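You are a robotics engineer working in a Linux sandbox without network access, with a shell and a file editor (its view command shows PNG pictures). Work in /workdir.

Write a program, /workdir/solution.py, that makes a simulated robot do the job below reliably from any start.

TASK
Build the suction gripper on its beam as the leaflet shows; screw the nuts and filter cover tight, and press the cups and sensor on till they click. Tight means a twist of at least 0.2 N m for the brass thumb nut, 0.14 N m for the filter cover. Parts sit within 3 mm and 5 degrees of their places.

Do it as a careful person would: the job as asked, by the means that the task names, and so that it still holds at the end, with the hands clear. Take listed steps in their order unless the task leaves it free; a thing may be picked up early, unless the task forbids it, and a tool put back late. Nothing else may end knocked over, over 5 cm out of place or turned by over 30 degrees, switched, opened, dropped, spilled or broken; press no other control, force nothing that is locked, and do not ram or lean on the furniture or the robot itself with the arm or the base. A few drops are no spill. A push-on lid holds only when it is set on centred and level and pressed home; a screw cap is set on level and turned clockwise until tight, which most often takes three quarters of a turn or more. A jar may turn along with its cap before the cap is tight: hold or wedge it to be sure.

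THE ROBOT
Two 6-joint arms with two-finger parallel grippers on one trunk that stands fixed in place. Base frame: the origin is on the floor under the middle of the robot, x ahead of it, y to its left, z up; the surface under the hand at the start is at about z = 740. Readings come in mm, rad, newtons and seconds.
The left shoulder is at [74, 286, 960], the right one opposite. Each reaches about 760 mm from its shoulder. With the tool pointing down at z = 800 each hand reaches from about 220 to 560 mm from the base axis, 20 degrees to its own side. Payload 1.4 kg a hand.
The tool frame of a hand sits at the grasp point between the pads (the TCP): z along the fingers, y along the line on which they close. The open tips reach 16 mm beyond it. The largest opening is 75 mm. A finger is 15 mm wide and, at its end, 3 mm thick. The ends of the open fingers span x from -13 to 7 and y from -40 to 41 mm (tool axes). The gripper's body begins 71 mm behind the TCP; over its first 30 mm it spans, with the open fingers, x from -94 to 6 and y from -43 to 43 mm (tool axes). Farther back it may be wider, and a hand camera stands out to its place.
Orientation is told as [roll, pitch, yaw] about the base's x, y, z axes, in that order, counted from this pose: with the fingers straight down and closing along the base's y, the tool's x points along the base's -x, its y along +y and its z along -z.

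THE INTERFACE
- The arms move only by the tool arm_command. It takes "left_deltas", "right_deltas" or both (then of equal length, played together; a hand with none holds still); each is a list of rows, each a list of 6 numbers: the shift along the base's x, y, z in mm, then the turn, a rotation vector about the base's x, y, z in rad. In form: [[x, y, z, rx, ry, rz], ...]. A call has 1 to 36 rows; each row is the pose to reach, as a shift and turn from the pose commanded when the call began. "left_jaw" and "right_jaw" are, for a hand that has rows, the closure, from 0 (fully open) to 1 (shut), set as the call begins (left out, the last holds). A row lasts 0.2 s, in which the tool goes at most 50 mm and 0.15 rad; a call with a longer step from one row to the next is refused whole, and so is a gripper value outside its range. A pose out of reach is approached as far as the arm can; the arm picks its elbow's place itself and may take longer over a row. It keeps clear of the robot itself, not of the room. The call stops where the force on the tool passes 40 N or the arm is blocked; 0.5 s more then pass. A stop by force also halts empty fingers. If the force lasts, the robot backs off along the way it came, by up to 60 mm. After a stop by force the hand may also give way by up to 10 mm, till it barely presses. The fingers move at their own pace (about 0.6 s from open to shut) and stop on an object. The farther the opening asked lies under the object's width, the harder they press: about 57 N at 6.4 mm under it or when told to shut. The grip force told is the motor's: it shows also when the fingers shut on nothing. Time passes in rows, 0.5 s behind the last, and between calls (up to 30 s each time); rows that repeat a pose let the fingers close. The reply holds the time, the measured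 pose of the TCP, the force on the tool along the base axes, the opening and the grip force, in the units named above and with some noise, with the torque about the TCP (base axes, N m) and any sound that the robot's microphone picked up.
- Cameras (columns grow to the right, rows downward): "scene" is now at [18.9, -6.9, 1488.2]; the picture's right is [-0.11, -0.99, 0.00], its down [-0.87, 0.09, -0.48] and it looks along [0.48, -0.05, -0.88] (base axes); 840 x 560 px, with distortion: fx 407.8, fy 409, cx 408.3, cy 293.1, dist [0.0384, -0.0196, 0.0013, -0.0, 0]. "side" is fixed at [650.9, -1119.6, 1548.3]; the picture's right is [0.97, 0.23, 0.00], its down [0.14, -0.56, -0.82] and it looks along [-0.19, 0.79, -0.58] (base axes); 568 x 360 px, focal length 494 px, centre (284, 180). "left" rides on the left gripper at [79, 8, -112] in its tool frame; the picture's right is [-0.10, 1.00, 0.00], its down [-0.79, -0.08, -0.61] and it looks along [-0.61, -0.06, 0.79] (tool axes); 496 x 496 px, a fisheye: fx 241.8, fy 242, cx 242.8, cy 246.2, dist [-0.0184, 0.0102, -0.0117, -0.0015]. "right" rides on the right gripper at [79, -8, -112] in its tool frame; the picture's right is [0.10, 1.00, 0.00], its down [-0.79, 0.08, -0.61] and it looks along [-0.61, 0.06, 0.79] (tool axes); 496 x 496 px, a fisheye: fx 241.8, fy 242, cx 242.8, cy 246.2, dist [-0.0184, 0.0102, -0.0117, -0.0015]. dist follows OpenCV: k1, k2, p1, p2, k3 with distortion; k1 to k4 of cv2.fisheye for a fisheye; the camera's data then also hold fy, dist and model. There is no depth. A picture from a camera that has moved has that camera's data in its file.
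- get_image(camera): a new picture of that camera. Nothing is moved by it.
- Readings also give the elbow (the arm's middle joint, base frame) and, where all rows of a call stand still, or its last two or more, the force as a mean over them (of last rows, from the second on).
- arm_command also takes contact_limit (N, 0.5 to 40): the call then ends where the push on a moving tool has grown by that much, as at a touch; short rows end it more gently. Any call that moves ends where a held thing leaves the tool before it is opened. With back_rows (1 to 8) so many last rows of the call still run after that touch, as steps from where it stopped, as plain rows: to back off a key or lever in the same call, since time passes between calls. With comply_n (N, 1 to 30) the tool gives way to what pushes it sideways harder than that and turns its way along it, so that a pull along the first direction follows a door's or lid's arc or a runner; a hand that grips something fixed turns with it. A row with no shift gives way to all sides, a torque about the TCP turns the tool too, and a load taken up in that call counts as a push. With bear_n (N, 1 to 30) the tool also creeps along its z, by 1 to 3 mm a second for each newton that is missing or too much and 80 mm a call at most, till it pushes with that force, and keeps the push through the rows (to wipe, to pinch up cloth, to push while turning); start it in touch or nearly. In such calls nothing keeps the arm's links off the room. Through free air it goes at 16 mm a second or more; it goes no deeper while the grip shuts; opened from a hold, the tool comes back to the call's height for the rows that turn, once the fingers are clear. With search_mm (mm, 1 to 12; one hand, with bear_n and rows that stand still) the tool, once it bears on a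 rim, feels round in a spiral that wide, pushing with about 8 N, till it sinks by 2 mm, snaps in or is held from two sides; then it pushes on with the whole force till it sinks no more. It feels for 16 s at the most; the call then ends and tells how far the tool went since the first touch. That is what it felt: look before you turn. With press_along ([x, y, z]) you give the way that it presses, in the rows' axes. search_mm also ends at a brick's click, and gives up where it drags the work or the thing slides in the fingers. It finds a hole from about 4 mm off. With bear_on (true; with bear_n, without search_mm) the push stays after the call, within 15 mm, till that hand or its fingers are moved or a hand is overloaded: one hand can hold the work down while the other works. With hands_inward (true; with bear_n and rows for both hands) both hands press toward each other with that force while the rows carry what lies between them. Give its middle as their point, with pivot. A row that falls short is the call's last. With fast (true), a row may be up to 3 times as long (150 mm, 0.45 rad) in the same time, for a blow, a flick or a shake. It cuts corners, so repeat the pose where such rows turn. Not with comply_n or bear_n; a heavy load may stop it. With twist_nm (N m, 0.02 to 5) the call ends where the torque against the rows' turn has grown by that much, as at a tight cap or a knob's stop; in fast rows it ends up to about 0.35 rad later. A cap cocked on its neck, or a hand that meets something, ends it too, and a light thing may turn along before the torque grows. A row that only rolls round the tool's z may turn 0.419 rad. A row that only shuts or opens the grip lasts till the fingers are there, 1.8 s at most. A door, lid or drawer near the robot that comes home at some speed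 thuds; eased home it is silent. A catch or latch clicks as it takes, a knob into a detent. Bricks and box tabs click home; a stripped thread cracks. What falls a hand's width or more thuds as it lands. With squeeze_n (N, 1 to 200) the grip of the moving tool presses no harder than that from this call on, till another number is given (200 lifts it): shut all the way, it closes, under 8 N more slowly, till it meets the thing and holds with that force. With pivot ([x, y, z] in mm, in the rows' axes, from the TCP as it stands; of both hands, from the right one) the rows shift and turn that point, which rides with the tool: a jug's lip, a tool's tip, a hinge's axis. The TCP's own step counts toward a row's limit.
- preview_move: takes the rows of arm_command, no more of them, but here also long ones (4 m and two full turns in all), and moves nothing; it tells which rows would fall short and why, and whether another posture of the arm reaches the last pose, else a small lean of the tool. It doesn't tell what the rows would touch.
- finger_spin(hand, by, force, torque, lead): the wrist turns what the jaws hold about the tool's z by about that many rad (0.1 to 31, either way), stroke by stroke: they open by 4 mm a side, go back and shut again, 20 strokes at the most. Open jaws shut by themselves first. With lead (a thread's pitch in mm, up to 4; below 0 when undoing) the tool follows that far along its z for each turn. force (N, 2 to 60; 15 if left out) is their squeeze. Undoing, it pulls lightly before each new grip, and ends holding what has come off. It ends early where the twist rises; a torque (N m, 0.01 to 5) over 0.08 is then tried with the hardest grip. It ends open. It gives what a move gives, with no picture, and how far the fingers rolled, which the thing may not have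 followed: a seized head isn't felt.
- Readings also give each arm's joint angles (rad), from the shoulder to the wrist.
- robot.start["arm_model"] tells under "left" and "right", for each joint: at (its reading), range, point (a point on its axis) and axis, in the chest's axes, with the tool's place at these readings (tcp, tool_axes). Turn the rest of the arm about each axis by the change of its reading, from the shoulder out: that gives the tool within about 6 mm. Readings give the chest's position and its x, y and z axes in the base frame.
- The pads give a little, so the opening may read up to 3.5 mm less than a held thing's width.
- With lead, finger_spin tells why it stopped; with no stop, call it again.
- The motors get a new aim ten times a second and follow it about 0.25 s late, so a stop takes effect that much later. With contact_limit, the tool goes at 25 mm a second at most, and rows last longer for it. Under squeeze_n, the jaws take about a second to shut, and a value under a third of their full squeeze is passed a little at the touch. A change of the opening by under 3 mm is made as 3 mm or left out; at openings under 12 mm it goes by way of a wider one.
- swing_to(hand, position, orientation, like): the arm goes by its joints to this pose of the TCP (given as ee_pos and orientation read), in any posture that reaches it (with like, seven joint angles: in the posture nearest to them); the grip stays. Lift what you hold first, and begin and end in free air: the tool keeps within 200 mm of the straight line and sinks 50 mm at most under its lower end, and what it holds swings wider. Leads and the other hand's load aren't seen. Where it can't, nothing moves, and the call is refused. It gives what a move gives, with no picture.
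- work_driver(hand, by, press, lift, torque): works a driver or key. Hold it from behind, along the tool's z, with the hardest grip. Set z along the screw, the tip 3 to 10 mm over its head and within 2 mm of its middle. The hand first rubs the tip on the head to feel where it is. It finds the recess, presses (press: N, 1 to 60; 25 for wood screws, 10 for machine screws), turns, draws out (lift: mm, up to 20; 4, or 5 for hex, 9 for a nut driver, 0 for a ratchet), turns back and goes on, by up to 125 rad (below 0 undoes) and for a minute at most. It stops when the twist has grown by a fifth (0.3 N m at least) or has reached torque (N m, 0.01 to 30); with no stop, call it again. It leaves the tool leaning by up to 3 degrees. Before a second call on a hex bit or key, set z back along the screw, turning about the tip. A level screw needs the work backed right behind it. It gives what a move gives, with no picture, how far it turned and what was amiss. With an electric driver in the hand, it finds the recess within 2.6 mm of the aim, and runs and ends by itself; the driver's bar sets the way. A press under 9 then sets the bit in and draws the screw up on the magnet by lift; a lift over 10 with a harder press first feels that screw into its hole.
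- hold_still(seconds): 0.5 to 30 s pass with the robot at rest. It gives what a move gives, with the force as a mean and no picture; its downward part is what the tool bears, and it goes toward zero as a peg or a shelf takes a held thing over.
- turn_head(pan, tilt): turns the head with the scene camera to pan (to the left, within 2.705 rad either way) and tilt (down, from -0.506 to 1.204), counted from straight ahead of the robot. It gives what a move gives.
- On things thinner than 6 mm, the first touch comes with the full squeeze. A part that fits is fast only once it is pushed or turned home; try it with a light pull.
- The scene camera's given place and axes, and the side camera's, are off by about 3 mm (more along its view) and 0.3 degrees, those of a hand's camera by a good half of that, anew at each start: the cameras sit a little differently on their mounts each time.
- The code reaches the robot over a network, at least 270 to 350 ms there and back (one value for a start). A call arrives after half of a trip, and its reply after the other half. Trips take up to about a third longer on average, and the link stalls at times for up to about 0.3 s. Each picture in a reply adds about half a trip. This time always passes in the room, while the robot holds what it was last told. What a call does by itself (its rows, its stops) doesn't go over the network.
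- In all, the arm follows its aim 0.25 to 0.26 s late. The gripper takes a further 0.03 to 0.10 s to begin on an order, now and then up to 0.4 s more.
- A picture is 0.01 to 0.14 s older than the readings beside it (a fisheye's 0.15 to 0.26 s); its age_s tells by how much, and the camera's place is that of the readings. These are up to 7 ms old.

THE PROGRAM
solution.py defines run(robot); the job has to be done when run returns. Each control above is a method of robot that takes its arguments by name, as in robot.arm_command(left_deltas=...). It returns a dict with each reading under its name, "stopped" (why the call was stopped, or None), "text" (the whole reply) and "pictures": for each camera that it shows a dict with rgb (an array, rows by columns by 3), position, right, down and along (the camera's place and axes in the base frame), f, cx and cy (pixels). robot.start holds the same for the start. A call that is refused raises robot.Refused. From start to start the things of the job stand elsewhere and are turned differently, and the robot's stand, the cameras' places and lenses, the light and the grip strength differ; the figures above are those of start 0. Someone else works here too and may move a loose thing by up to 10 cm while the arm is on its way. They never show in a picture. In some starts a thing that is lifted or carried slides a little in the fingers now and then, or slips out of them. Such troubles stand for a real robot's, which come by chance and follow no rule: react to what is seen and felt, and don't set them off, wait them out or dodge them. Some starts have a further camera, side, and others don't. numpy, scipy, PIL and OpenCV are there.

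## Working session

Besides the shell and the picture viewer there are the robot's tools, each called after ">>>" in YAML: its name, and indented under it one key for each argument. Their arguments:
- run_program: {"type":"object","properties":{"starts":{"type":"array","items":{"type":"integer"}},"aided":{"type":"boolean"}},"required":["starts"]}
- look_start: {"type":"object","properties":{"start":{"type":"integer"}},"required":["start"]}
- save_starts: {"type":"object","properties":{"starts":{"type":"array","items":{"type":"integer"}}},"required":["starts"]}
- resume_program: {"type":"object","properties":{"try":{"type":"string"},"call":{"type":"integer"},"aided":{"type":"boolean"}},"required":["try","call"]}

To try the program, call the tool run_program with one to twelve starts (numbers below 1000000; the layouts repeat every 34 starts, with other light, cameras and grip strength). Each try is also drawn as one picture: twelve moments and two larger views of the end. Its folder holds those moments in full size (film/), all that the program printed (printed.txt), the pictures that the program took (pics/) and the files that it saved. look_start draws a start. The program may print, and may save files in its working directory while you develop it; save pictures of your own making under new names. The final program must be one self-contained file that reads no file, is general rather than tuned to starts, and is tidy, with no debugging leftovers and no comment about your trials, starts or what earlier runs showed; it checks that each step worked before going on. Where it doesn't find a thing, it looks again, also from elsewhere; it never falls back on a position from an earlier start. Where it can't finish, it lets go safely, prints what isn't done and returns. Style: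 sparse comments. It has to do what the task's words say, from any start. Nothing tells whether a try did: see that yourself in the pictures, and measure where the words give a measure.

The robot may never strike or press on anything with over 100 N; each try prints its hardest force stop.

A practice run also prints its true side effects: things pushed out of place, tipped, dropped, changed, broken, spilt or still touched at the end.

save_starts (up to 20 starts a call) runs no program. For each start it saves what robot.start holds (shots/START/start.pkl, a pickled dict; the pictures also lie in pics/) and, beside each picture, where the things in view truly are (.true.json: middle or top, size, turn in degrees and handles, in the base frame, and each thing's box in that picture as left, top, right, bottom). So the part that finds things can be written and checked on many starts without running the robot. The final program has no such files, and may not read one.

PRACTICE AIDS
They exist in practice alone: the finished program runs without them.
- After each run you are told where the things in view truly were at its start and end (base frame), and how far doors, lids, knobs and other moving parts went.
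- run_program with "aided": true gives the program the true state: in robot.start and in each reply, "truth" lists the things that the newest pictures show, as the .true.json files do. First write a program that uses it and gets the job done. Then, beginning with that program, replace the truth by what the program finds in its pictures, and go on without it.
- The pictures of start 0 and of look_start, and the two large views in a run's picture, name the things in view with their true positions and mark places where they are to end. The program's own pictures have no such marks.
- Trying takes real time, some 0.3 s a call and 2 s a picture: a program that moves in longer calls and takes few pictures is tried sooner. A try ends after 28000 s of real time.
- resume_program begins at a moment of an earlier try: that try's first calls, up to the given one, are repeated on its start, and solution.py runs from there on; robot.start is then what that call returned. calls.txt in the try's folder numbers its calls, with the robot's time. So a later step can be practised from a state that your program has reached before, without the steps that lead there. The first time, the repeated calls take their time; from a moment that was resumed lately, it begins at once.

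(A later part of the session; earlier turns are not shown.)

```bash
cd /workdir; cat src/20_models.py src/30_arm.py
```

```text
# ---------------------------------------------------------------- the things

BEAM_TOP = 44.0
STUDS = (-138.0, -46.0, 46.0, 138.0)
STUD_TOP = 68.5
FILTER_Y, FILTER_SEAT, FILTER_PIN, COVER_SEAT = -198.2, 54.8, 69.2, 48.5
SENSOR_Y, SENSOR_PIN = 198.0, 53.5
BAR_FOOT, BAR_TOP = 9.4, 21.4
NIPPLE_Y, NIPPLE_FOOT, NIPPLE_TOP = 56.3, 39.0, 47.0
PLATE_TOP, LEAFLET_SLOPE = 8.0, rad(60)


def lathe(paint, profile, xy=(0, 0)):
    return [Cone(paint, xy, z0, z1, r0, r1) for (z0, r0), (z1, r1) in zip(profile, profile[1:]) if z1 > z0]


def spot(paint, z, r, xy=(0, 0)):
    return Cone(paint, xy, z - 0.05, z + 0.05, r)


def beam_shape():
    solids = [Box("alu", (-15, 15), (-220, 220), (14.4, BEAM_TOP)), Box("jig", (-26, 26), (-236.2, 236.2), (0, 5.5))]
    for s in (-1, 1):
        solids.append(Box("jig", (-19.9, 19.9), (s * 220.5, s * 232.2), (5.5, 24)))
        solids += [Box("jig", (u * 15.5, u * 25.1), (s * 80.2, s * 104.5), (5.5, 28)) for u in (-1, 1)]
        solids.append(Cone("steel", (0, SENSOR_Y + 10 * s), BEAM_TOP, SENSOR_PIN, 2.5))
    solids += [Cone("steel", (0, y), BEAM_TOP, STUD_TOP, 3) for y in STUDS] + [Box("steel", (15, 28), (-16, 16), (23, 35))]
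    solids += lathe("black", [(BEAM_TOP, 14.3), (COVER_SEAT, 14.3), (COVER_SEAT, 11.1), (FILTER_SEAT, 11.1)], (0, FILTER_Y))
    return Shape(solids + [Cone("brass", (0, FILTER_Y), FILTER_SEAT, FILTER_PIN, 3.25)])


def cross_arm_shape():
    solids = [Box("blue", (-11, 11), (-70, 70), (BAR_FOOT, BAR_TOP)), spot("black", BAR_TOP, 2.95)]
    for s in (-1, 1):
        xy = (0, s * NIPPLE_Y)
        solids += [Box("blue", (-10.9, 10.9), (s * 16, s * 21), (0, BAR_FOOT)), Cone("brass", xy, BAR_TOP, 24.8, 6.35),
                   Cone("steel", xy, 24.8, NIPPLE_FOOT, 5.3), Cone("brass", xy, NIPPLE_FOOT, NIPPLE_TOP, 2.85)]
    return Shape(solids)


def plate_shape(width, length, xs, ys):
    slab = Box("plate", (-width / 2, width / 2), (-length / 2, length / 2), (0, PLATE_TOP))
    return Shape([slab] + [Cone("steel", xy, PLATE_TOP, 17, 2.2) for xy in itertools.product(xs, ys)])


BEAM = beam_shape()
PLATES = [plate_shape(86, 180, (-23, 23), (-69, -23, 23, 69)), plate_shape(95, 95, (-28, 28), (-28, 28)),
          plate_shape(56, 110, [0], (-31, 31))]
LEAFLET = Shape([Box("paper", (0, 300), (-211, 211), (-2, 0))])
SHAPES = {
    "cross arm": cross_arm_shape(),
    "nut": Shape(lathe("brass", [(0, 6.5), (5.9, 6.5), (5.9, 12.75), (14.1, 12.75)]) + [spot("black", 14.1, 2.95)]),
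    "cup": Shape(lathe("red", [(0, 7.2), (8.2, 7.2), (12.65, 10.8), (16.4, 7.45), (23, 11.4)])),
    "filter": Shape(lathe("white", [(0, 8.0), (22, 8.0)]) + [spot("jig", z, 4.4) for z in (0, 22)]),
    "cover": Shape(lathe("cover", [(0, 15.75), (12.75, 15.75), (12.75, 14.8), (33.4, 14.8), (35.45, 12.85)])),
    "sensor": Shape([Box("yellow", (-9, 9), (-16.9, 16.9), (0, 29.8))]
                    + [spot("lens", 30.0, 4.6, (0, y)) for y in (-7.3, 7.3)]
                    + [spot("bore", 0.0, 2.6, (0, y)) for y in (-10, 10)]),
}
NEEDED = {"cross arm": 4, "nut": 4, "cup": 8, "filter": 1, "cover": 1, "sensor": 1}
ROUND = ("nut", "cup", "filter", "cover")


class Part(Body):
    def __init__(self, kind, T):
        super().__init__(SHAPES[kind], T)
        self.kind, self.doubt = kind, 1.2

    @property
    def upright(self):
        return tilt_of(self.T) < 0.2


class Seat(Part):
    """The place of a part on the beam or on a cross arm; once filled, that part."""

    def __init__(self, kind, parent, p, R=None):
        self.parent, self.local = parent, pose(R, p)
        self.filled = self.fast = False
        super().__init__(kind, self.home)

    @property
    def home(self):
        return self.parent.T @ self.local


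def seats_on(beam):
    foot = BEAM_TOP - BAR_FOOT
    bars = [Seat("cross arm", beam, (0, y, foot), rz(np.pi / 2)) for y in STUDS]
    return (bars + [Seat("nut", beam, (0, y, foot + BAR_TOP)) for y in STUDS]
            + [Seat("cup", bar, (0, y, NIPPLE_FOOT)) for y in (-NIPPLE_Y, NIPPLE_Y) for bar in bars]
            + [Seat("filter", beam, (0, FILTER_Y, FILTER_SEAT)), Seat("cover", beam, (0, FILTER_Y, COVER_SEAT)),
               Seat("sensor", beam, (0, SENSOR_Y, BEAM_TOP))])


# ---------------------------------------------------------------- an arm

FLEX = np.array([0, 1.2, -2.0, 10.0, 0, 0]) * 1e-3          # rad per N m, between reading and link
BACKLASH = np.array([3.3, 1.7, 0.3, 1.4, 3.3, 2.5]) * 1e-3
INWARD = rad(70)                                            # the trunk stops the first joint soon after
STIFFNESS = np.array([80.0, 80.0, 80.0, 10.0, 10.0, 10.0])  # N m per rad
# What is learnt of an arm: joint offsets, their local drift, its base's shift against the beam, its camera's turn.
ERROR_SPREAD = np.r_[rad([1.7, 1.0, 1.0, 2.8, 1.6, 3.6]), np.array([1.5, 2, 2, 3, 2.5, 2.5]) * 1e-3, 9, 7, 1.5, [0.003] * 3]
LEAD_SPREAD = np.array([3.0, 4.0, 5.0, 8.0, 7.0, 6.0]) * 1e-3
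PULSE_GAIN = np.array([0.6, 0.7, 0.6, 0.45, 0.45, 0.5])
PULSE_NOISE = np.array([1.5, 3.0, 4.0, 2.0, 1.5, 2.0]) * 1e-3

# Outline of the open right gripper as its camera sees it: segments in tool axes.
GRIPPER_OUTLINE = np.array([
    [11.4, 56.2, -57.3, 10.1, 42.6, -20.8], [9.7, 41.3, -15.8, 7.9, 38.7, 8.7], [-4.4, 36.5, 13.6, -43.9, 36.3, -43.2],
    [4.7, 37.4, 14.7, -1.1, 37.5, 15.3], [-21.2, 51.8, -69.5, 15.2, 52.4, -69.0], [9.7, -44.0, -20.6, 12.0, -55.9, -55.2],
    [7.6, -39.5, 8.6, 9.3, -42.7, -15.9], [-35.1, -36.9, -32.9, -1.3, -35.8, 9.4], [11.9, -56.1, -58.0, 12.9, -55.4, -73.3],
    [2.2, 18.7, -72.2, 1.2, -0.8, -71.8], [9.3, -6.3, -66.0, 9.3, -24.2, -66.0], [-4.6, -2.0, -67.4, -4.6, -1.7, -60.4],
]).reshape(-1, 2, 3)

# A finger from its inner face outward: (z, x from, x to, thickness).
FINGER = np.array([(16, -3, 7, 2), (8, -8, 8, 3), (-20, -28, 10, 6.5), (-48, -47, 11.5, 15), (-58, -75, 12, 19),
                   (-72, -94, 13, 19)], float)


def gripper_hulls(opening):
    """Convex pieces of the gripper, in tool axes."""
    hulls = [corners((13, -94), (-46, 46), (-65, -100)), corners((-10, -75), (-32, 32), (-100, -200))]
    for s in (-1, 1):
        rings = [corners((x0, x1), s * (opening / 2 + np.array([0, thick])), [z]) for z, x0, x1, thick in FINGER]
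        hulls += [np.vstack(pair) for pair in zip(rings, rings[1:])]
    return hulls


def nominal_mount(side):
    along = unit([-0.6117, 0.0594 * side, 0.7888])
    right = np.array([0.0976 * side, 0.9952, 0])
    right = unit(right - along * (along @ right))
    return pose(np.c_[right, np.cross(along, right), along], [78.5, -7.8 * side, -112.3])


def blend(A, B, t, turn=None):
    """Pose between A and B; a tool that closes level keeps doing so."""
    turn = wrap(yaw_of(B) - yaw_of(A)) if turn is None else turn
    rest = logm((rz(turn) @ A[:3, :3]).T @ B[:3, :3])
    return pose(rz(turn * t) @ A[:3, :3] @ expm(rest * t), A[:3, 3] * (1 - t) + B[:3, 3] * t)


class Arm:
    """Moves one arm by its true pose, working against the friction of each joint."""

    def __init__(self, robot, name):
        self.robot, self.name = robot, name
        self.errors, self.doubt = np.zeros(18), np.diag(ERROR_SPREAD**2)
        self.play, self.seat = np.zeros(6), nominal_mount(SIDE[name])
        self.lead_trim, self.pulse_trim = np.zeros((2, 6)), np.zeros((2, 6))
        self.travel = np.zeros(6)
        self.q = self.joints(robot.start)
        self.take(robot.start)
        self.lead_doubt = np.diag(np.r_[np.zeros(6), LEAD_SPREAD, LEAD_SPREAD]**2)
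        self.reset_aim(0.5)

    def reset_aim(self, spread, strain=0.0):
        """Takes the measured pose for the commanded one, with so many mm of doubt."""
        self.aim = forward(self.name, self.q + strain)
        self.lead_doubt[:6], self.lead_doubt[:, :6] = 0, 0
        self.lead_doubt[:6, :6] = np.diag(spread * np.repeat([1, 0.004], 3))**2

    def joints(self, reply):
        return np.delete(reply[self.name + "_joint angles"], 2)

    def take(self, reply):
        q = self.joints(reply)
        self.play = np.clip(self.play + (q - self.q) / BACKLASH, -1, 1)
        self.travel += abs(q - self.q)
        self.q, self.reply = q, reply
        self.opening = reply[self.name + "_opening"]
        self.force = np.array(reply.get(self.name + "_mean force", reply[self.name + "_contact_force"]))
        self.load = jacobian(self.name, q).T @ np.r_[1e-3 * self.force, reply[self.name + "_torque"]]

    @property
    def offset(self):
        return self.errors[:6] + self.errors[6:12]

    @property
    def base(self):
        return self.errors[12:15]

    @property
    def mount(self):
        return self.seat @ pose(expm(self.errors[15:]))

    @property
    def link_angles(self):
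        return self.q + self.offset + FLEX * gravity(self.name, self.q) - BACKLASH * self.play

    @property
    def tool(self):
        return shifted(forward(self.name, self.link_angles), self.base)

    def jacobian(self, point):
        return jacobian(self.name, self.link_angles, point - self.base)

    def reading_for(self, T):
        q = inverse(self.name, shifted(T, -self.base))
        return q - self.offset - FLEX * gravity(self.name, q)

    def slack(self, T):
        """How far the nearest joint is from its limit at these poses."""
        q = inverse(self.name, shifted(T, -self.base))
        limits = np.minimum(q - self.offset - Q_MIN, Q_MAX - q + self.offset).min(-1)
        return np.minimum(limits, np.minimum(q[..., 2] - Q_MIN[2], 2.5 * (INWARD - q[..., 0])))

    def friction(self, q):
        """Half width of each joint's dead band, and the command offset at its middle."""
        load = gravity(self.name, q)
        band = np.array([6.5, 10, 5, 22, 18, 14]) + np.array([0, 2.3, 2.7, 8, 8, 8]) * abs(load)
        return band * 1e-3, -np.array([0, 0.5, 0.8, 4, 4, 4]) * load * 1e-3

    def send(self, commands, opening=None, **options):
        """Plays joint commands, one a row."""
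        poses = []
        for q in commands:
            T, before = forward(self.name, np.clip(q, Q_MIN + 0.005, Q_MAX - 0.005)), poses[-1] if poses else self.aim
            step = gap(before, T)
            n = int(max(norm(step[:3]) / 49, norm(step[3:]) / 0.145) / (3 if options.get("fast") else 1)) + 1
            poses += [twist(step * (k + 1) / n, before[:3, 3]) @ before for k in range(n)]
        if opening is not None:
            options[self.name + "_jaw"] = float(np.clip(1 - opening / 75, 0, 1))
        for i in range(0, len(poses), 36):
            rows = [gap(self.aim, T).tolist() for T in poses[i:i + 36]]
            reply = self.robot.arm_command(**{self.name + "_deltas": rows}, **options)
            self.take(reply)
            if reply["stopped"]:
                self.reset_aim(4.0)
                break
            if any("out of reach" in key for key in reply):
                self.reset_aim(6.0, -self.load / STIFFNESS)
                raise Trouble(f"the {self.name} arm fell short")
            self.aim = poses[i:i + 36][-1]
        return reply

    def rest_command(self):
        return self.q + self.friction(self.q)[1]

    def commands_for(self, poses):
        """Commands that lead each joint by its friction, the readings they should give and the ways they end in."""
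        commands, way, last = [], np.zeros(6), self.q - BACKLASH * self.play
        for T in poses:
            q = self.reading_for(T)
            way = np.clip(way + (q - last) / 0.002, -1, 1)
            band, sag = self.friction(q)
            lead = band + np.where(way > 0, *self.lead_trim)
            commands.append(q + sag + way * (lead + BACKLASH))
            last = q
        return commands, last + way * BACKLASH, way

    def route(self, targets, speed):
        """Poses a row apart through the targets, easing in and out."""
        poses = [self.tool] + list(targets)
        steps = [gap(a, b) for a, b in zip(poses, poses[1:])]
        knots = np.cumsum([0] + [max(norm(s[:3]), 330 * norm(s[3:]), 1e-3) for s in steps])
        n = int(knots[-1] / (0.2 * speed) * 1.3) + 2
        t = np.arange(1, n + 1) / n
        places = np.interp((t - 0.3 * np.sin(2 * np.pi * t) / (2 * np.pi)) * knots[-1], knots, np.arange(len(knots)))
        spans = np.minimum(places.astype(int), len(steps) - 1)
        return [blend(poses[k], poses[k + 1], u - k) for k, u in zip(spans, places)]

    def glide(self, *targets, speed=200, opening=None, free=True):
        before = self.q
        commands, goal, way = self.commands_for(self.route(targets, speed))
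        stretched = goal[2] < 0.62     # a nearly straight elbow follows late
        reply = self.send(commands + commands[-1:] * (2 + 3 * stretched) + [goal + self.friction(goal)[1]] * (1 + stretched), opening)
        if reply["stopped"]:
            raise Trouble(f"the {self.name} arm was stopped: {reply['stopped']}")
        if free:
            self.learn(goal, way * (abs(goal - before) > 0.02) * (abs(way) > 0.9))

    def learn(self, goal, way):
        """Kalman update of the commanded pose and the leads from where the moved joints came to rest."""
        R, moved = self.aim[:3, :3], way != 0
        turn = np.eye(6)
        turn[3:, 3:] = R
        H = np.c_[np.linalg.solve(jacobian(self.name, self.q), turn), np.diag(way > 0) * -1, np.diag(way < 0)][moved]
        P = self.lead_doubt + np.diag(np.r_[np.zeros(6), LEAD_SPREAD, LEAD_SPREAD] * 0.15)**2
        S = H @ P @ H.T + np.diag(LEAD_SPREAD[moved] * 0.5)**2
        limit = 3 * np.sqrt(np.diag(S))
        K = P @ H.T @ np.linalg.inv(S)
        x, self.lead_doubt = K @ np.clip((self.q - goal)[moved], -limit, limit), P - K @ H @ P
        self.aim = pose(R @ expm(x[3:6]), self.aim[:3, 3] + x[:3])
        self.lead_trim = self.lead_trim + x[6:].reshape(2, 6)

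    def nudge(self, step):
        """Moves joints by a few mrad with one short pulse of the command."""
        way, before = np.sign(step), self.q
        step = step + BACKLASH * (way - self.play) * abs(way)
        band, sag = self.friction(before)
        kick = way * (1.55 * band + np.where(way > 0, *self.pulse_trim)) + step / PULSE_GAIN
        rest = before + sag
        self.send([rest, rest + kick, rest], fast=True)
        learn = 0.6 * np.clip((step - self.q + before) * way, -0.006, 0.006) / PULSE_GAIN
        self.pulse_trim = np.clip(self.pulse_trim + learn * np.array([way > 0, way < 0]), -0.02, 0.03)

    def settle(self, target, tolerance=(1.0, 1.0, 1.0, 0.02), point=(0, 0, 0), tries=6):
        """Brings a point of the tool within the tolerance (x, y, z, turn) of where the target pose has it."""
        weight = 1 / np.r_[tolerance[:3], [tolerance[3]] * 3]
        here = pose(None, point)
        for attempt in range(tries + 1):
            error = gap(self.tool @ here, target @ here) * weight
            if abs(error).max() < 1 or attempt == tries:
                return abs(error).max()
            J = self.jacobian(apply(self.tool, point)) * weight[:, None]
            plans = []
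            for use in map(np.array, itertools.product((0, 1), repeat=6)):
                step = np.linalg.solve((J * use).T @ (J * use) + np.eye(6) * 0.03**-2, (J * use).T @ error)
                noise = (PULSE_NOISE + 0.15 * abs(step)) * use
                plans.append((norm(error - J @ step)**2 + 0.4 * norm(J * noise)**2, step * use))
            cost, step = min(plans, key=lambda plan: plan[0])
            if cost > norm(error)**2 - 0.3:
                return abs(error).max()
            if abs(step).max() > 0.025:
                self.glide(target, speed=60)
            else:
                self.nudge(step)

    def grip(self, opening, rows=3, **options):
        self.send([self.rest_command()] * rows, opening, **options)

    def bearing_down(self, commands, point, force):
        """The commands with a downward push at a point added."""
        wrench = np.r_[0, 0, -1e-3 * force, 0, 0, 0]
        return [q + jacobian(self.name, q + self.offset, point - self.base).T @ wrench / STIFFNESS for q in commands]

    def dip_commands(self, point, depth):
        """Commands that lower a point by the shoulder alone, which keeps it from straying sideways."""
        band, sag = self.friction(self.q)
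        lead, drop = band[1] + self.lead_trim[0, 1], depth / -self.jacobian(point)[2, 1]
        return [self.q + sag + np.eye(6)[1] * (lead + drop * k / 3) for k in (1, 2, 3, 3)]

    def twirl(self, target, point, depth, force, angles):
        """Sets a point down and turns to and fro about it under a light push, so that a hole finds its pin."""
        path = np.concatenate([np.linspace(a, b, int(abs(b - a) / 0.1) + 2)[1:] for a, b in zip((0, *angles), angles)])
        commands = self.bearing_down(self.commands_for([turned(target, a, point) for a in path])[0], point, force)
        self.send(self.dip_commands(point, depth) + commands + commands[-1:], fast=True)

    def push(self, target, point, force):
        commands = self.commands_for(self.route([target], 30))[0]
        commands = [self.bearing_down([q], point, force * (k + 1) / len(commands))[0] for k, q in enumerate(commands)]
        self.send(commands + commands[-1:] * 2)

    def stroke(self, start, centre, angle, opening, wait, force=0.0, **options):
        """Sets the fingers, waits so many rows for them and turns about the vertical through the centre."""
        n = int(abs(angle) / 0.13) + 2
        t = np.arange(1, n + 1) / n
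        t = t - 0.2 * np.sin(2 * np.pi * t) / (2 * np.pi)
        commands, goal, _ = self.commands_for([turned(start, angle * u, centre) for u in t])
        commands = self.bearing_down(commands, centre, force)
        rows = [self.rest_command()] * wait + commands + commands[-1:] + [goal + self.friction(goal)[1]]
        return self.send(rows, opening, fast=True, **options)

    def twist_about(self, point):
        """The torque on the tool about the vertical through a point, N m."""
        return self.reply[self.name + "_torque"][2] + 1e-3 * np.cross(self.tool[:3, 3] - point, self.force)[2]

    def picture(self):
        keep = np.ones(18)
        keep[6:12] = np.exp(-self.travel.sum() / 1.5 - 0.15 * np.minimum(self.travel / 0.005, 1))
        self.errors, self.travel = self.errors * keep, np.zeros(6)
        self.doubt = self.doubt * np.outer(keep, keep) + np.diag(ERROR_SPREAD**2 * (1 - keep**2))
        view = View(self.robot.get_image(camera=self.name)["pictures"][self.name], self.tool @ self.mount)
        for hull in gripper_hulls(self.opening):
            view.hide(apply(self.tool, hull))
        return view

    def sensitivity(self, view):
        """How the arm's errors move things in its picture, and the spread of that twist about the camera."""
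        G = np.zeros((6, 18))
        G[:, :6] = G[:, 6:12] = -self.jacobian(view.eye)
        G[:3, 12:15], G[3:, 15:] = -np.eye(3), -view.C[:3, :3]
        return G, G @ self.doubt @ G.T + np.diag([0.3] * 3 + [0.0007] * 3)**2

    def doubt_at(self, view, point):
        """Covariance of where a point appears in a view, from the arm's errors."""
        A = np.c_[np.eye(3), np.cross(np.eye(3), point - view.eye).T]
        return A @ self.sensitivity(view)[1] @ A.T

    def unsettle(self, share):
        self.doubt = self.doubt + np.diag(share * ERROR_SPREAD)**2

    def correct(self, view, G, S, fit):
        self.errors = self.errors + self.doubt @ G.T @ np.linalg.solve(S, fit.x)
        view.C = self.tool @ self.mount

    def calibrate(self, view, beam, others):
        """Kalman update of the arm's errors from the beam in its picture. Returns the fit's score."""
        G, S = self.sensitivity(view)
        fit, unsure = view.fit([beam], others, S, (6, 4, 3, 2, 2), view.eye), np.diag(S)[3:].max() > 0.012**2
        if unsure or (fit.score < 0.75 and fit.count > 150):
            more = np.diag(0.35 * ERROR_SPREAD)**2
            wide = S + G @ more @ G.T + unsure * np.diag([6] * 3 + [0.015] * 3)**2
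            best = search_beam(view, beam, others, wide, fit, 20 if unsure else 5 * (fit.score < 0.45))
            note('  search', fit.score, int(fit.count), best.score, int(best.count), deg(best.x - fit.x))
            if best.score > max(fit.score + 0.07 * (not unsure), 0.58):
                self.doubt = self.doubt + more
                self.correct(view, G, wide, best)
                G, S = self.sensitivity(view)
                fit = view.fit([beam], others, S, (4, 3, 2, 2), view.eye)
        if fit.score < (0.65 if unsure else 0.45) or fit.count < (150 if unsure else 80):
            return 0.0
        self.correct(view, G, S, fit)
        W, PG = np.linalg.inv(S), self.doubt @ G.T
        self.doubt = self.doubt - PG @ (W - W @ np.linalg.solve(fit.info + W, W)) @ PG.T
        self.doubt = (self.doubt + self.doubt.T) / 2
        return fit.score

    def seat_camera(self, view):
        """Finds how the camera sits on its mount from the outline of the open fingers."""
        side, t = SIDE[self.name], np.linspace(0, 1, 10)[:, None]
        ends = GRIPPER_OUTLINE * [1, side, 1]
        P = (ends[:, :1] * (1 - t) + ends[:, 1:] * t).reshape(-1, 3)
        G = np.repeat(unit(ends[:, 1] - ends[:, 0]), 10, 0) * side
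        sigma, x = np.array([2.0] * 3 + [0.003] * 3), np.zeros(6)

        def seat(x):
            return nominal_mount(side) @ pose(expm(x[3:]), x[:3])

        for reach in (10, 7, 4, 3, 2, 2):
            uv, n = view.lens.across(inv(seat(x)), P, G)
            offset, quality = match(view.image, uv, n, np.full((len(P), 3), 1 / 240), reach)
            J = np.stack([((view.lens.project(apply(inv(seat(x + e)), P)) - uv) * n).sum(1) / e.sum()
                          for e in np.diag(sigma * 1e-3)], 1)
            dx = np.zeros(6)
            for _ in range(4):
                w = quality / (1 + ((offset - J @ dx) / max(0.3 * reach, 0.5))**2)**2
                dx = np.linalg.solve((J.T * w) @ J + np.diag(sigma**-2), (J.T * w) @ offset - x / sigma**2)
            x = x + dx
        return np.mean((quality > 0) & (abs(offset - J @ dx) < 0.7)), seat(x)


def search_beam(view, beam, others, spread, fit, tries):
    """Looks for a better fit of the beam: slid along its length, and from scattered starts."""
    def slid(fit):
        for _ in range(2):
            shift = view.slide(beam.moved(fit.D), others, 36) if fit.score > 0.3 else 0 * UP
            if abs(shift[1]) > 1.5 or (norm(shift) > 4 and fit.score < 0.7):
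                fit = max(fit, view.fit([beam], others, spread, (5, 4, 3, 2, 2), view.eye, fit.x + [*shift, 0, 0, 0]), key=worth)
        return fit

    def worth(fit):
        return fit.score * np.sqrt(fit.count)

    best = slid(fit)
    for start in view.scatter(beam, others, spread, view.eye, tries) if tries and best.score < 0.8 else ():
        best = max(best, slid(view.fit([beam], others, spread, (6, 5, 4, 3, 2, 2), view.eye, start)), key=worth)
        if best.score > 0.8:
            break
    return best


def find_beam(view):
    """Searches a picture from a fixed camera for the beam. Returns the score and the body."""
    P, G, gauges, weight = view.outline(*(lambda b: (b, [b]))(Body(BEAM, pose(None, (540, 0, TABLE)))))
    keep = np.random.default_rng(0).random(len(P)) < weight * 500 / max(weight.sum(), 1)
    P, G, gauges = P[keep] - (540, 0, TABLE), G[keep], gauges[keep]
    if len(P) < 50:
        return 0.0, None
    image, ys, guesses = cv2.GaussianBlur(view.image, (0, 0), 1.0), np.arange(-120, 121, 6), []
    for yaw, x in itertools.product(rad([-4, -2, 0, 2, 4]), range(380, 720, 3)):
        n = view.lens.across(inv(view.C) @ pose(rz(yaw), (x, 0, TABLE)), P, G)[1]
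        uv = view.project(P @ rz(yaw).T + np.c_[0 * ys + x, ys, 0 * ys + TABLE][:, None])
        merit = np.clip(((sample(image, uv + 2 * n) - sample(image, uv - 2 * n)) * gauges).sum(2), -0.3, 0.7).mean(1)
        guesses.append((merit.max(), x, ys[merit.argmax()], yaw))
    found = []
    for _, x, y, yaw in sorted(guesses)[-4:]:
        beam = Body(BEAM, pose(rz(yaw), (x, y, TABLE)))
        fit = view.fit([beam], [], [10, 10, 3, 0.004, 0.004, 0.02], (4, 3, 2, 2, 2))
        T = fit.D @ beam.T
        found.append((fit.score, Body(BEAM, pose(rz(yaw_of(T)), (T[0, 3], T[1, 3], TABLE)))))
    return max(found, key=lambda f: f[0])
```

```bash
cd /workdir; cat src/60_job.py | head -330
```

```text
# ---------------------------------------------------------------- the job

SQUEEZE = {"cross arm": 200, "nut": 30, "cup": 200, "filter": 15, "cover": 25, "sensor": 30}
CUP_HOLD = 20.5     # opening that holds a cup without closing its bore
# Height over the seat on top of the pin, the drop that tells it has entered, the push and the turns to feel with.
Feel = namedtuple("Feel", "rise drop force angles")
FEEL = {
    "cross arm": Feel(STUD_TOP - BEAM_TOP, 3.5, 3, (0.2, -0.2, 0.1, 0)),
    "nut": Feel(12.5, 3.0, 3, (0.2, -0.15, 0.2, 0)),
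    "cup": Feel(NIPPLE_TOP - NIPPLE_FOOT, 3.3, 2, (0.2, -0.2, 0)),
    "filter": Feel(FILTER_PIN - FILTER_SEAT, 2.5, 3, (0.15, -0.15, 0)),
    "cover": Feel(FILTER_SEAT - COVER_SEAT, -1.5, 3, (0.2, -0.2, 0)),
    "sensor": Feel(SENSOR_PIN - BEAM_TOP, 3.0, 3, (0.07, -0.07, 0.04, 0)),
}
HOPS = [(0, 0), (-2, 0), (2, 0), (0, 1.5), (0, -1.5), (-4, 0), (4, 0), (-2, 1.5), (2, -1.5), (2, 1.5), (-2, -1.5)]
LOOSE_HEIGHT = {"cross arm": 2, "nut": 9, "cup": 4.5, "filter": 2.5, "cover": 9, "sensor": 7}   # when just set on
TIGHT = {"nut": 0.2, "cover": 0.14}


class Job:
    def __init__(self, robot):
        self.robot, self.arms, self.world = robot, [Arm(robot, name) for name in SIDE], None
        self.unparked, self.active = list(self.arms), None
        self.held = self.hold = self.first_hold = self.handle = None
        self.bias, self.sought, self.last_seen = {}, 0, None

    # ---- moving

    def park(self, arm):
        target = tool_pose((270, -330 * SIDE[arm.name], 980), 0, 0.1)
        if self.world is None:
            arm.glide(target)
        else:
            self.fly(arm, target)
        self.unparked.remove(arm)

    def travel(self, arm, target, opening=None):
        for other in [other for other in self.unparked if other is not arm]:
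            self.park(other)
        self.unparked, self.active = [arm], arm
        self.fly(arm, target, opening)

    def fly(self, arm, target, opening=None):
        """Lifts the hand, swings it over whatever lies between and lowers it to the target."""
        start, centre, relief = arm.tool, shoulder(arm.name), Relief(self.world)
        cloud = hand_cloud(arm.name, round(max(arm.opening, opening or 0)))
        if self.held:
            cloud = np.vstack([cloud, apply(self.hold, self.held.shape.edges(UP)[0])])
        a, b = (bearing(T[:3, 3] - centre) for T in (start, target))
        A, B, step = turned(start, -a, centre), turned(target, -b, centre), gap(start, target)
        turn = yaw_of(B) - yaw_of(A)
        shares = np.linspace(0, 1, int(max(norm(step[:3]) / 25, norm(step[3:]) / 0.1, abs(turn) / 0.1)) + 2)
        path = np.array([self.reachable(arm, turned(blend(A, B, t, turn), a + t * (b - a), centre), cloud) for t in shares])
        need = maximum_filter1d(path[:, 2, 3] + 16 - relief.headroom(path, cloud), 5)
        need = np.minimum(np.maximum.accumulate(need), np.maximum.accumulate(need[::-1])[::-1])
        path = [self.reachable(arm, raised(T, max(z - T[2, 3], 0)), cloud) for T, z in zip(path, need)]
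        if path[0][2, 3] > start[2, 3] + 8:
            arm.glide(raised(start, min(25, path[0][2, 3] - start[2, 3])), path[0], speed=110, free=False)
        if path[-1][2, 3] > target[2, 3] + 8:
            arm.glide(*path[1:], opening=opening)
            arm.glide(target, speed=110)
        else:
            arm.glide(*path[1:-1], target, opening=opening)

    def reachable(self, arm, T, cloud):
        """The pose, moved off the wall and toward or from the shoulder as far as it has to be."""
        T = shifted(T, [0, min(self.world.wall - 12 - apply(T, cloud)[:, 1].max(), 0), 0])
        way = unit((T[:3, 3] - shoulder(arm.name)) * [1, 1, 0])
        shifts = np.arange(0, 150, 3).repeat(2) * np.tile([-1, 1], 50)
        poses = shifted(np.tile(T, (len(shifts), 1, 1)), np.outer(shifts, way))
        return poses[np.minimum(arm.slack(poses), 0.12).argmax()]

    def rise(self, arm, height, opening=None):
        cloud = hand_cloud(arm.name, round(arm.opening))
        arm.glide(raised(arm.tool, height / 2), self.reachable(arm, raised(arm.tool, height), cloud),
                  speed=60, opening=opening, free=False)

    # ---- looking

    def follow(self):
        if self.held:
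            self.held.T = self.active.tool @ self.hold

    def look(self, arm):
        view = arm.picture()
        view.balance(self.world.beam.p)
        self.follow()
        C0 = view.C
        view.score = arm.calibrate(view, self.world.beam, self.world.bodies(self.world.beam) + [self.held] * bool(self.held))
        note('look', arm.name, view.score, deg(gap(C0, view.C)))
        self.follow()
        return view

    def find_beam(self):
        score, beam = find_beam(View(self.robot.start["pictures"]["scene"]))
        for pan in (0.0, -0.3, 0.3):
            if score > 0.45:
                break
            for arm in list(self.unparked):
                self.park(arm)
            self.robot.turn_head(pan=pan, tilt=1.0)
            score, beam = find_beam(View(self.robot.get_image(camera="scene")["pictures"]["scene"]))
        note('beam', score, beam and beam.p)
        if score < 0.35:
            raise Trouble("the beam was not found")
        return beam

    def survey(self, shift=0.0):
        """Pictures of the whole table from both hands."""
        views, beam = [], self.world.beam.p
        for arm in sorted(self.arms, key=lambda arm: arm not in self.unparked):
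            side = -SIDE[arm.name]
            stations = [(-150, 170, 960, -0.2, 5), (-190, 310, 940, 0, -8), (-190, 80, 940, -0.3, -8), (-50, 170, 900, -0.9, 25),
                        (-40, 170, 900, 0.6, 25), (10, 310, 920, 0, 12), (0, 90, 910, -0.4, 15)]
            for n, (x, y, z, heading, lean) in enumerate(stations):
                poses = [tool_pose((beam[0] + x, beam[1] + side * y, z), side * (heading + shift), rad(more))
                         for more in range(lean, 50, 3)]
                self.travel(arm, next((T for T in poses if arm.slack(T) > 0.15), poses[-1]), 75)
                view = self.look(arm)
                snap(f's{n}', view, [self.world.beam])
                if view.score:
                    views.append(view)
                elif n < 7:
                    stations.append(stations[n])
        if len(views) < 4:
            raise Trouble("the hands' cameras do not find the beam")
        return views

    def begin(self):
        beam = self.find_beam()
        for arm in self.arms:
            score, seat = arm.seat_camera(View(self.robot.start["pictures"][arm.name]))
            note('seat', arm.name, score)
            arm.seat = seat if score > 0.35 else arm.seat
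        if self.arms[0] in self.unparked:
            self.park(self.arms[0])
        self.world = World(beam)
        views = self.survey()
        self.world.map_table(views)
        self.world.search(views)

    def inspect(self, point):
        """Close pictures of a place from three sides."""
        relief, views = Relief(self.world), []
        point = np.r_[point[:2], TABLE + 125]
        tables = [(rate(arm, relief, point, HEADINGS, 75) + 0.5 * (arm is not self.active), arm) for arm in self.arms]
        costs, arm = min(tables, key=lambda table: table[0].min())
        while not np.isfinite(costs.min()) and point[0] > 200:
            point = point - [25, 0, 0]
            costs = rate(arm, relief, point, HEADINGS, 75)
        costs = costs + 2 * lean_cost(LEANS + rad(18))
        for _ in range(3):
            i, k = lowest_index(costs)
            if np.isfinite(costs[i, k]):
                self.travel(arm, grasp_pose(point, HEADINGS[i], LEANS[k]), 75)
                views.append(self.look(arm))
                snap('inspect', views[-1], self.world.loose + self.world.fitted, self.world.bodies())
            costs = costs + 10 * np.exp(-(wrap(HEADINGS - HEADINGS[i]) / rad(40))**2)[:, None]
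        return views

    def find_missing(self, kind):
        """Looks for lost parts: where one was last seen, then all over the table."""
        def lost():
            return sum(map(self.world.missing, NEEDED))

        if lost() > self.sought or self.world.missing(kind):
            if self.last_seen is not None:
                self.world.search(self.inspect(self.last_seen))
            for shift in (0.3, -0.3):
                if lost() > self.sought or self.world.missing(kind):
                    self.world.search(self.survey(shift))
        self.sought, self.last_seen = lost(), None

    def refit(self, arm, view, part):
        """Fits a loose part anew in a view. Returns whether it is still there."""
        S = np.diag([part.doubt, part.doubt, 0.1] + [1e-4 if part.upright else 0.03] * 2
                    + [1e-4 if part.upright and part.kind in ROUND else 0.03 * part.doubt])**2
        S[:3, :3] += arm.doubt_at(view, part.centre)
        others = self.world.around(part)
        fit = view.fit([part], others, S, (6, 4, 3, 2, 2), part.centre)
        if fit.score < 0.55:
            S[:2, :2] += 25 * np.eye(2)
            wide = view.fit([part], others, S, (14, 10, 6, 4, 3, 2, 2), part.centre)
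            fit = wide if wide.score > fit.score + 0.12 else fit
        note('  refit', part.kind, fit.score, int(fit.count), deg(fit.x), part.centre)
        snap('refit', view, [part.moved(fit.D)], others)
        if self.world.absent(view, part, fit):
            return False
        if fit.score > 0.25 and fit.count > 15:
            part.T, part.doubt = fit.D @ part.T, min(part.doubt, 0.8)
        return True

    def lose(self, part, view):
        self.world.loose.remove(part)
        self.last_seen = part.centre
        for found in self.world.search([view]):
            found.doubt = 3.0
        raise Trouble(f"the {part.kind} is not where it was")

    def sight(self, arm, seat=None):
        """Measures how the held part sits in the fingers, and where its seat is."""
        view, part = self.look(arm), self.held
        others = self.world.around(part)
        if seat is not None and seat.parent is not self.world.beam:
            bar = seat.parent
            bar.T = bar.home @ pose(rz(yaw_of(inv(bar.home) @ bar.T)))
            fit = view.fit([bar], self.world.around(bar) + [part], [0.3, 0.3, 0.1, 0.003, 0.003, 0.02], (4, 3, 2, 2))
            note('  parent', fit.score, int(fit.count), deg(fit.x))
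            bar.T = fit.D @ bar.T if fit.score > 0.3 else bar.T
        part.T = arm.tool @ self.first_hold
        ray, R = unit(part.centre - view.eye), arm.tool[:3, :3]
        S = np.diag([1.5] * 3 + [0.025, 0.025, 1e-4 if part.kind in ROUND else 0.02])**2
        S[:3, :3] -= 2.24 * np.outer(ray, ray)
        fit = view.fit([part], others, S, (5, 3, 2, 2), part.centre)
        note('  held', part.kind, fit.score, int(fit.count), deg(fit.x), arm.opening)
        if fit.score < 0.55:
            S[:3, :3] += 9 * (np.eye(3) - np.outer(R[:, 1], R[:, 1]))
            S[3:, 3:] += 0.15**2 * np.outer(R[:, 1], R[:, 1])
            starts = [np.r_[0, 0, -down, turn * R[:, 1]] for down in (0, 4) for turn in (0, -0.15, 0.15)]
            slid = max((view.fit([part], others, S, (10, 7, 5, 3, 2, 2), part.centre, x) for x in starts), key=lambda f: f.score)
            note('  slid?', slid.score, int(slid.count), deg(slid.x))
            if slid.score > max(fit.score + 0.15, 0.35):
                fit, self.first_hold = slid, inv(arm.tool) @ slid.D @ part.T
        snap('held', view, [part.moved(fit.D)], others)
        if self.world.absent(view, part, fit):
            self.held, self.last_seen = None, part.centre
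            raise Trouble(f"the {part.kind} is not in the fingers")
        part.T = fit.D @ part.T if fit.score > 0.2 else part.T
        self.hold = inv(arm.tool) @ part.T
        return view

    def measure(self, arm, seat):
        """Fits a part that was set on its seat. Returns its height over the seat, or None where it isn't there."""
        view, others = self.look(arm), self.world.around(seat)
        spread = [0.6, 0.6, 3, 0.04, 0.04, 1e-4 if seat.kind in ROUND else 0.03]
        if seat.kind == "cross arm":
            spread[3:5] = 0.02, 0.02
        starts = [np.r_[0, 0, dz, 0, 0, 0] for dz in (0, -3, 3)]
        fit = max((view.fit([seat], others, spread, (5, 3, 2, 2), start=x) for x in starts), key=lambda f: f.score)
        snap('measure', view, [seat.moved(fit.D)], others)
        note('  measure', seat.kind, fit.score, int(fit.count), deg(gap(seat.home, fit.D @ seat.T)))
        if self.world.absent(view, seat, fit):
            return None
        seat.T = fit.D @ seat.T if fit.score > 0.2 else seat.T
        return seat.p[2] - seat.home[2, 3]

    # ---- handling

    def pick(self, move):
        part, arm, handle = move.part, move.hold.arm, move.hold.handle

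        def grasp():
            point, headings = closings(part, handle)
            return grasp_pose(point, headings[abs(wrap(headings - move.heading)).argmin()], move.lean)

        def in_sight(height):
            eye = (raised(grasp(), height) @ arm.mount)[:3, 3]
            return np.mean(cast([part] + self.world.around(part), eye, unit(inner - eye))[2] == 0)

        inner = apply(part.T, part.shape.centre + 0.7 * (part.shape.hull - part.shape.centre))
        heights = [h for h in (45, 65, 85, 105) if h == 45 or arm.slack(raised(grasp(), h)) > 0.06]
        over = max(heights, key=lambda h: min(in_sight(h), 0.75))
        cloud = hand_cloud(arm.name, round(move.hold.opening))
        self.travel(arm, self.reachable(arm, raised(grasp(), over), cloud), move.hold.opening)
        for height in (13, 0):
            view, before = self.look(arm), part.centre
            if not self.refit(arm, view, part):
                self.lose(part, view)
            if self.world.recheck(view, part.centre, part):
                self.last_seen = part.centre
                self.world.search([view])
                raise Trouble("a part nearby has been moved")
            if norm(part.centre - before) > 4 and Relief(self.world, part).clearance(grasp()[None], cloud)[0] < 1.5:
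                raise Trouble(f"no room for the fingers at the {part.kind}")
            lead = [raised(grasp(), min(over - 5, 40))] if norm(part.centre - before) > 3 and height else []
            arm.glide(*lead, raised(grasp(), height), speed=80 if height else 50)
        arm.settle(grasp(), (1.0, 1.0, 0.8, 0.02), GRIP)
        note('at grasp', deg(gap(grasp(), arm.tool)))
        soft = part.kind == "cup"
        arm.grip(CUP_HOLD if soft else 0, 6, squeeze_n=SQUEEZE[part.kind])
        note('closed', arm.opening, arm.reply[arm.name + '_grip_force'], true_of(part))
        if not soft and not handle.width - 4.5 < arm.opening < handle.width + 3:
            arm.grip(move.hold.opening)
            part.doubt = 4.0
            raise Trouble(f"the fingers did not take the {part.kind}")
        self.world.loose.remove(part)
        self.held, self.handle, self.hold = part, handle, self.squared(part, handle, inv(arm.tool) @ part.T)
        self.first_hold = self.hold
        part.squash = min((arm.opening + 0.8) / handle.width, 1) if soft else 1

    @staticmethod
    def squared(part, handle, hold):
        """A part's pose in the tool's axes once the fingers have centred it and turned it square."""
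        R, point = hold[:3, :3], apply(hold, handle.point)
        if handle.axis is None:
            R = expm(-np.arcsin(R[1, 2]) * unit(np.cross(R[:, 2], [0, 1, 0]))) @ R
            R = R @ rz(np.arctan2(-R[1, 0], R[1, 1])) if part.kind in ROUND else R
        else:
            across = R[:, handle.axis] * np.sign(R[1, handle.axis])
            R = expm(np.cross(across, [0, 1, 0])) @ R
        return pose(R, point * [1, 0, 1] - R @ handle.point)

    def release(self, arm, opening):
        arm.grip(CUP_HOLD if self.held.kind == "cup" else 0, 2)
        self.follow()
        part, self.held = self.held, None
        arm.grip(opening, 4)
        part.squash = 1
        return part

    def put(self, move):
        arm, part = move.hold.arm, self.held

        def goal(height):
            T = grasp_pose(np.r_[move.spot, TABLE], move.end_heading, move.end_lean)
            return raised(T, TABLE + height - apply(T @ self.hold, part.shape.hull)[:, 2].min())

        self.travel(arm, goal(20))
        self.sight(arm)
        arm.glide(goal(2.5), speed=50)
        arm.settle(goal(2), (3, 3, 1, 0.05), GRIP, 3)
        arm.send(arm.dip_commands(apply(arm.tool, GRIP), 3))
        note('put', apply(arm.tool @ self.hold, part.shape.hull)[:, 2].min(), arm.force)
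        self.release(arm, move.hold.opening)
        R = part.T[:3, :3]
        if part.kind in ROUND and abs(R[2, 2]) < 0.7:
            R = rz(bearing(R[:, 2])) @ ry(rad(84 if part.kind == "cup" else 90))
        else:
```

```bash
cd /workdir; cat src/60_job.py | tail -n +331
```

```text
            k = abs(R[2]).argmax()
            axis = np.cross(R[:, k] * np.sign(R[2, k]), UP)
            R = expm(unit(axis) * np.arcsin(norm(axis))) @ R
        swing = 0.6 * (R - part.T[:3, :3]) @ part.shape.centre
        part = self.world.resting(part.kind, R, (part.centre + swing)[:2])
        part.doubt = 3.0
        self.world.loose.append(part)
        self.rise(arm, 40)
        view = self.look(arm)
        if not self.refit(arm, view, part):
            self.lose(part, view)
        part.doubt = 2.5

    def insert(self, move):
        """Feels the held part onto its pin and lets it go there."""
        arm, seat, part, feel = move.hold.arm, move.seat, self.held, FEEL[move.part.kind]
        ahead = rz(move.end_heading)

        def goal(height, offset=(0, 0)):
            if part.kind in ROUND:
                S = pose(rz(move.end_heading - yaw_of(inv(self.hold))), seat.home[:3, 3])
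            else:
                S = min((seat.home @ pose(rz(turn)) for turn in (0, np.pi)),
                        key=lambda S: abs(wrap(yaw_of(S @ inv(self.hold)) - move.end_heading)))
            return shifted(S @ inv(self.hold), ahead @ [*offset, height])

        def foot():
            return apply(arm.tool, self.hold[:3, 3])

        clear = 29 if part.kind == "cover" else feel.rise
        self.travel(arm, goal(clear + 14))
        self.sight(arm, seat)
        if part.kind == "cover":
            arm.glide(goal(clear + 4), speed=40)
            arm.settle(goal(clear + 3), (0.8, 0.8, 1.5, 0.02), self.hold[:3, 3])
        bias = self.bias.setdefault((arm.name, part.kind), np.array([0.6, 0.0]))
        for hop in HOPS:
            offset = bias + hop
            arm.glide(goal(feel.rise + 3.2, offset), speed=40)
            for again in (True, False):
                hover = goal(feel.rise + 1.8, offset + [0.4, 0])
                arm.settle(hover, (0.4, 0.35, 0.8, 0.02), self.hold[:3, 3], 5)
                if again:
                    self.sight(arm, seat)
            note('hover', offset, (foot() - seat.home[:3, 3]) @ ahead, np.degrees((arm.tool @ self.hold)[:2, 2]), true_of(part))
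            arm.twirl(goal(feel.rise - (part.kind == "cup"), offset), foot(), 2.3, feel.force, feel.angles)
            note('twirl', part.kind, (foot() - seat.home[:3, 3]) @ ahead, arm.force @ ahead, arm.opening)
            if foot()[2] < seat.home[2, 3] + feel.rise - feel.drop:
                break
            self.rise(arm, 5)
        else:
            raise Trouble(f"the {part.kind} does not find its pin")
        bias += 0.4 * np.array(hop)
        probe_note(self, arm, seat, ahead)
        if part.kind in ("cross arm", "filter", "sensor"):
            for height, force in ((9, 4), (0, 4), (0, 7))[part.kind != "cross arm":]:
                arm.push(goal(height), foot(), force)
                note('push', (foot() - seat.home[:3, 3]) @ ahead, arm.force @ ahead)
        self.release(arm, self.handle.width + 12)
        seat.T, seat.filled = raised(seat.home, {"nut": 6, "cover": 6, "cup": 1.5, "sensor": 3}.get(part.kind, 0)), True
        self.rise(arm, 32)
        height = self.measure(arm, seat)
        if height is None or height > LOOSE_HEIGHT[seat.kind] or tilt_of(seat.T) > (0.06 if seat.kind == "cross arm" else 0.2):
            self.examine(seat)

    def examine(self, seat):
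        """Looks at a doubtful part from all sides, and counts it loose or lost unless it sits on its seat."""
        views, others, tried = self.inspect(seat.p), self.world.around(seat), []
        for height in (0, 4, 8, FEEL[seat.kind].rise):
            part = Part(seat.kind, raised(seat.home, height))
            spread = [1.0, 1.0, 2.0, 0.05, 0.05, 1e-4 if seat.kind in ROUND else 0.04]
            locate(views, part, others, spread, (5, 3, 2))
            tried.append((locate(views, part, others, spread, (3, 2)), part))
        score, part = max(tried, key=lambda t: t[0])
        off = gap(seat.home, part.T)
        note('examine', seat.kind, score, deg(off))
        if score > 0.35 and off[2] < LOOSE_HEIGHT[seat.kind] and norm(off[:2]) < 2.5 and tilt_of(part.T) < 0.17:
            seat.T = part.T
            return
        seat.filled, seat.T, self.last_seen = False, seat.home, seat.p
        if score > 0.35:
            self.world.loose.append(part)
        else:
            self.world.search(views)
        raise Trouble(f"the {seat.kind} does not sit on its seat")

    def screw(self, seat):
        handle = HANDLES[seat.kind][0]
        opening, home = handle.width + 13, seat.home[:3, 3]
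        arm, lean, first, last = Planner(self.world, self.arms).sweep(seat, opening)
        sweep, middle, feed = first - last, (first + last) / 2, (1.0 if seat.kind == "nut" else 1.6) / (2 * np.pi)
        note('screw', seat.kind, arm.name, np.degrees([lean, first, last]))

        def at(heading):
            return grasp_pose(home + UP * (height + handle.point[2]), heading, lean)

        def turn(to, opening, wait, force=0.0, **options):
            heading = middle + wrap(yaw_of(arm.tool) - middle)
            reply = arm.stroke(at(heading), home, to - heading, opening, wait, force, **options)
            return reply["stopped"], wrap(yaw_of(arm.tool) - middle) + middle - heading

        def measured():
            arm.grip(opening, 3)
            found = self.measure(arm, seat)
            if found is None:
                self.rise(arm, 35)
                self.examine(seat)
            return np.clip(seat.p[2] - home[2], 0, 9)

        height, budget = np.clip(seat.p[2] - home[2], 0, 9), 12 * 2 * np.pi
        self.travel(arm, raised(at(first), 35), opening)
        height = measured()
        arm.glide(at(first), speed=50)
        arm.settle(at(first), point=GRIP)
        unseen = 0.0
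        while budget > 0:
            stopped, angle = turn(last, 0, 5, 3 * (height > 4.5), squeeze_n=20, twist_nm=0.15)
            note('stroke', np.degrees(angle), (apply(arm.tool, GRIP) - home) @ rz(middle), arm.force, arm.twist_about(home), arm.opening, height)
            budget, unseen, height = budget - sweep, unseen - angle, max(height + feed * angle, 0)
            if stopped or unseen > (2.5 if height > 4.5 else 7):
                arm.grip(0, 2)
                height, unseen = measured(), 0.0
            if stopped and height > 2.5:
                turn(middle, opening, 1)
                turn(first, 0, 5, squeeze_n=20)
            elif stopped:
                turn(min(middle + rad(25), first), opening, 1)
                arm.settle(at(yaw_of(arm.tool)), (0.7, 0.7, 1, 0.03), GRIP)
                seat.fast = self.tighten(arm, home, 1.5 * TIGHT[seat.kind] + 0.13 + 0.15 * np.sin(abs(lean)))
                arm.grip(0, 2)
                if seat.fast:
                    break
            turn(first, opening, 3)
        arm.grip(opening, 3)
        self.rise(arm, 32)
        height = self.measure(arm, seat)
        seat.fast = seat.fast and height is not None and height < 2.5
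        if not seat.fast:
            self.examine(seat)
            raise Trouble(f"the {seat.kind} is not tight")
        seat.T = seat.home

    @staticmethod
    def tighten(arm, centre, torque):
        """Turns in small steps with the hardest grip. Returns whether the torque was reached."""
        arm.grip(0, 6, squeeze_n=200)
        start, twists = arm.tool, [0]
        for angle in rad(np.arange(4, 49, 4)):
            reply = arm.send(arm.commands_for([turned(start, -angle, centre)])[0] * 4)
            twists.append(arm.twist_about(centre))
            note('  tighten', np.degrees([angle, yaw_of(arm.tool) - yaw_of(start)]), twists[-1], arm.force, arm.opening)
            if reply["stopped"] or np.mean(twists[-2:]) > torque or twists[-1] > torque + 0.1:
                return not reply["stopped"]
        return False

    def press(self, seat):
        """Presses a part home with the shut fingers."""
        top = seat.shape.hull[:, 2].max()
        arm, heading, lean = Planner(self.world, self.arms).stance(seat.home[:3, 3] + UP * top, 0, TIP, seat)
        note('press', seat.kind, arm.name, np.degrees([heading, lean]))

        def above(height):
            return grasp_pose(np.r_[seat.home[:2, 3], seat.p[2] + top + height], heading, lean, TIP)

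        self.travel(arm, above(18))
        arm.grip(0, 4, squeeze_n=10)
        self.look(arm)
        arm.glide(above(3), speed=40)
        arm.settle(above(2), (0.8, 0.7, 1, 0.03), TIP)
        tip = apply(arm.tool, TIP)
        arm.send(arm.dip_commands(tip, 3))
        rest = arm.rest_command()
        for force in range(6, 37, 3):
            reply = arm.send(arm.bearing_down([rest] * 3, tip, force))
            note('  force', force, (apply(arm.tool, TIP) - seat.home[:3, 3]) @ rz(heading), arm.force @ rz(heading))
            seat.fast = any(sound in str(reply.get("heard")) for sound in ("snap", "click"))
            if seat.fast or reply["stopped"]:
                break
        arm.send([q for share in (0.6, 0.3, 0) for q in arm.bearing_down([rest] * 2, tip, share * force)])
        arm.unsettle(0.08)
        self.rise(arm, 20)
        arm.grip(50, 3)
        seat.T = seat.home
        height = self.measure(arm, seat)
        note('pressed', seat.fast, height, true_of(seat))
        if not seat.fast or height is None:
            seat.fast = False
            self.examine(seat)
            raise Trouble(f"the {seat.kind} did not click")
        seat.T = seat.home

    # ---- the whole

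    def step(self, kind):
        """Does the next thing toward fitting all parts of a kind."""
        for seat in self.world.fitted:
            if not seat.fast and seat.kind in TIGHT:
                return self.screw(seat)
            if not seat.fast and seat.kind in ("cup", "sensor"):
                return self.press(seat)
        self.find_missing(kind)
        if not any(part.kind == kind for part in self.world.loose):
            raise Trouble(f"no {kind} was found")
        move = Planner(self.world, self.arms).next_move(kind)
        if move.part is None:
            self.world.loose = [part for part in self.world.loose if part.kind != kind]
            raise Trouble(f"no {kind} can be reached")
        note('=====', describe(move))
        self.pick(move)
        if move.seat is None:
            return self.put(move)
        self.insert(move)
        move.seat.fast = kind in ("cross arm", "filter")

    def recover(self):
        """Lifts the hand clear and sets down what it still holds."""
        arm = self.active
        arm.unsettle(0.08)
        arm.send([arm.rest_command()] * 2)
        self.rise(arm, 30)
        if self.held:
            self.sight(arm)
            move = Planner(self.world, self.arms).unloading(arm, self.held, self.handle)
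            if move.part is None:
                raise Trouble(f"no place for the {self.held.kind}")
            note('===== unload', describe(move))
            self.put(move)

    def build(self):
        self.begin()
        for kind in NEEDED:
            setbacks, steps, shaken = 0, 0, False
            while shaken or not all(seat.fast for seat in self.world.seats if seat.kind == kind):
                checkpoint(self, shaken)
                try:
                    steps += 1
                    if shaken:
                        self.recover()
                    else:
                        self.step(kind)
                    shaken = False
                except (Trouble, self.robot.Refused) as trouble:
                    note('TROUBLE', repr(trouble))
                    setbacks, shaken = setbacks + 1, True
                    if setbacks > 8 + 2 * NEEDED[kind]:
                        raise Trouble(str(trouble))
                if steps > 40 + 12 * NEEDED[kind]:
                    raise Trouble(f"the {kind} takes too many tries")

    def withdraw(self):
        """Lets go of anything held, low over the table, and takes the hands away."""
        for _ in range(3):
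            try:
                if self.held:
                    self.recover()
                for arm in list(self.unparked):
                    self.park(arm)
                return
            except (Trouble, self.robot.Refused):
                continue


def run(robot):
    robot = tap(robot)
    job = Job(robot)
    job = restored(job)
    try:
        job.build()
    except (Trouble, robot.Refused) as trouble:
        print("Stopped:", trouble)
    job.withdraw()
    left = [seat.kind for seat in job.world.seats if not seat.fast] if job.world else list(NEEDED)
    print("Not done: " + ", ".join(left) if left else "The suction gripper is built.")
```

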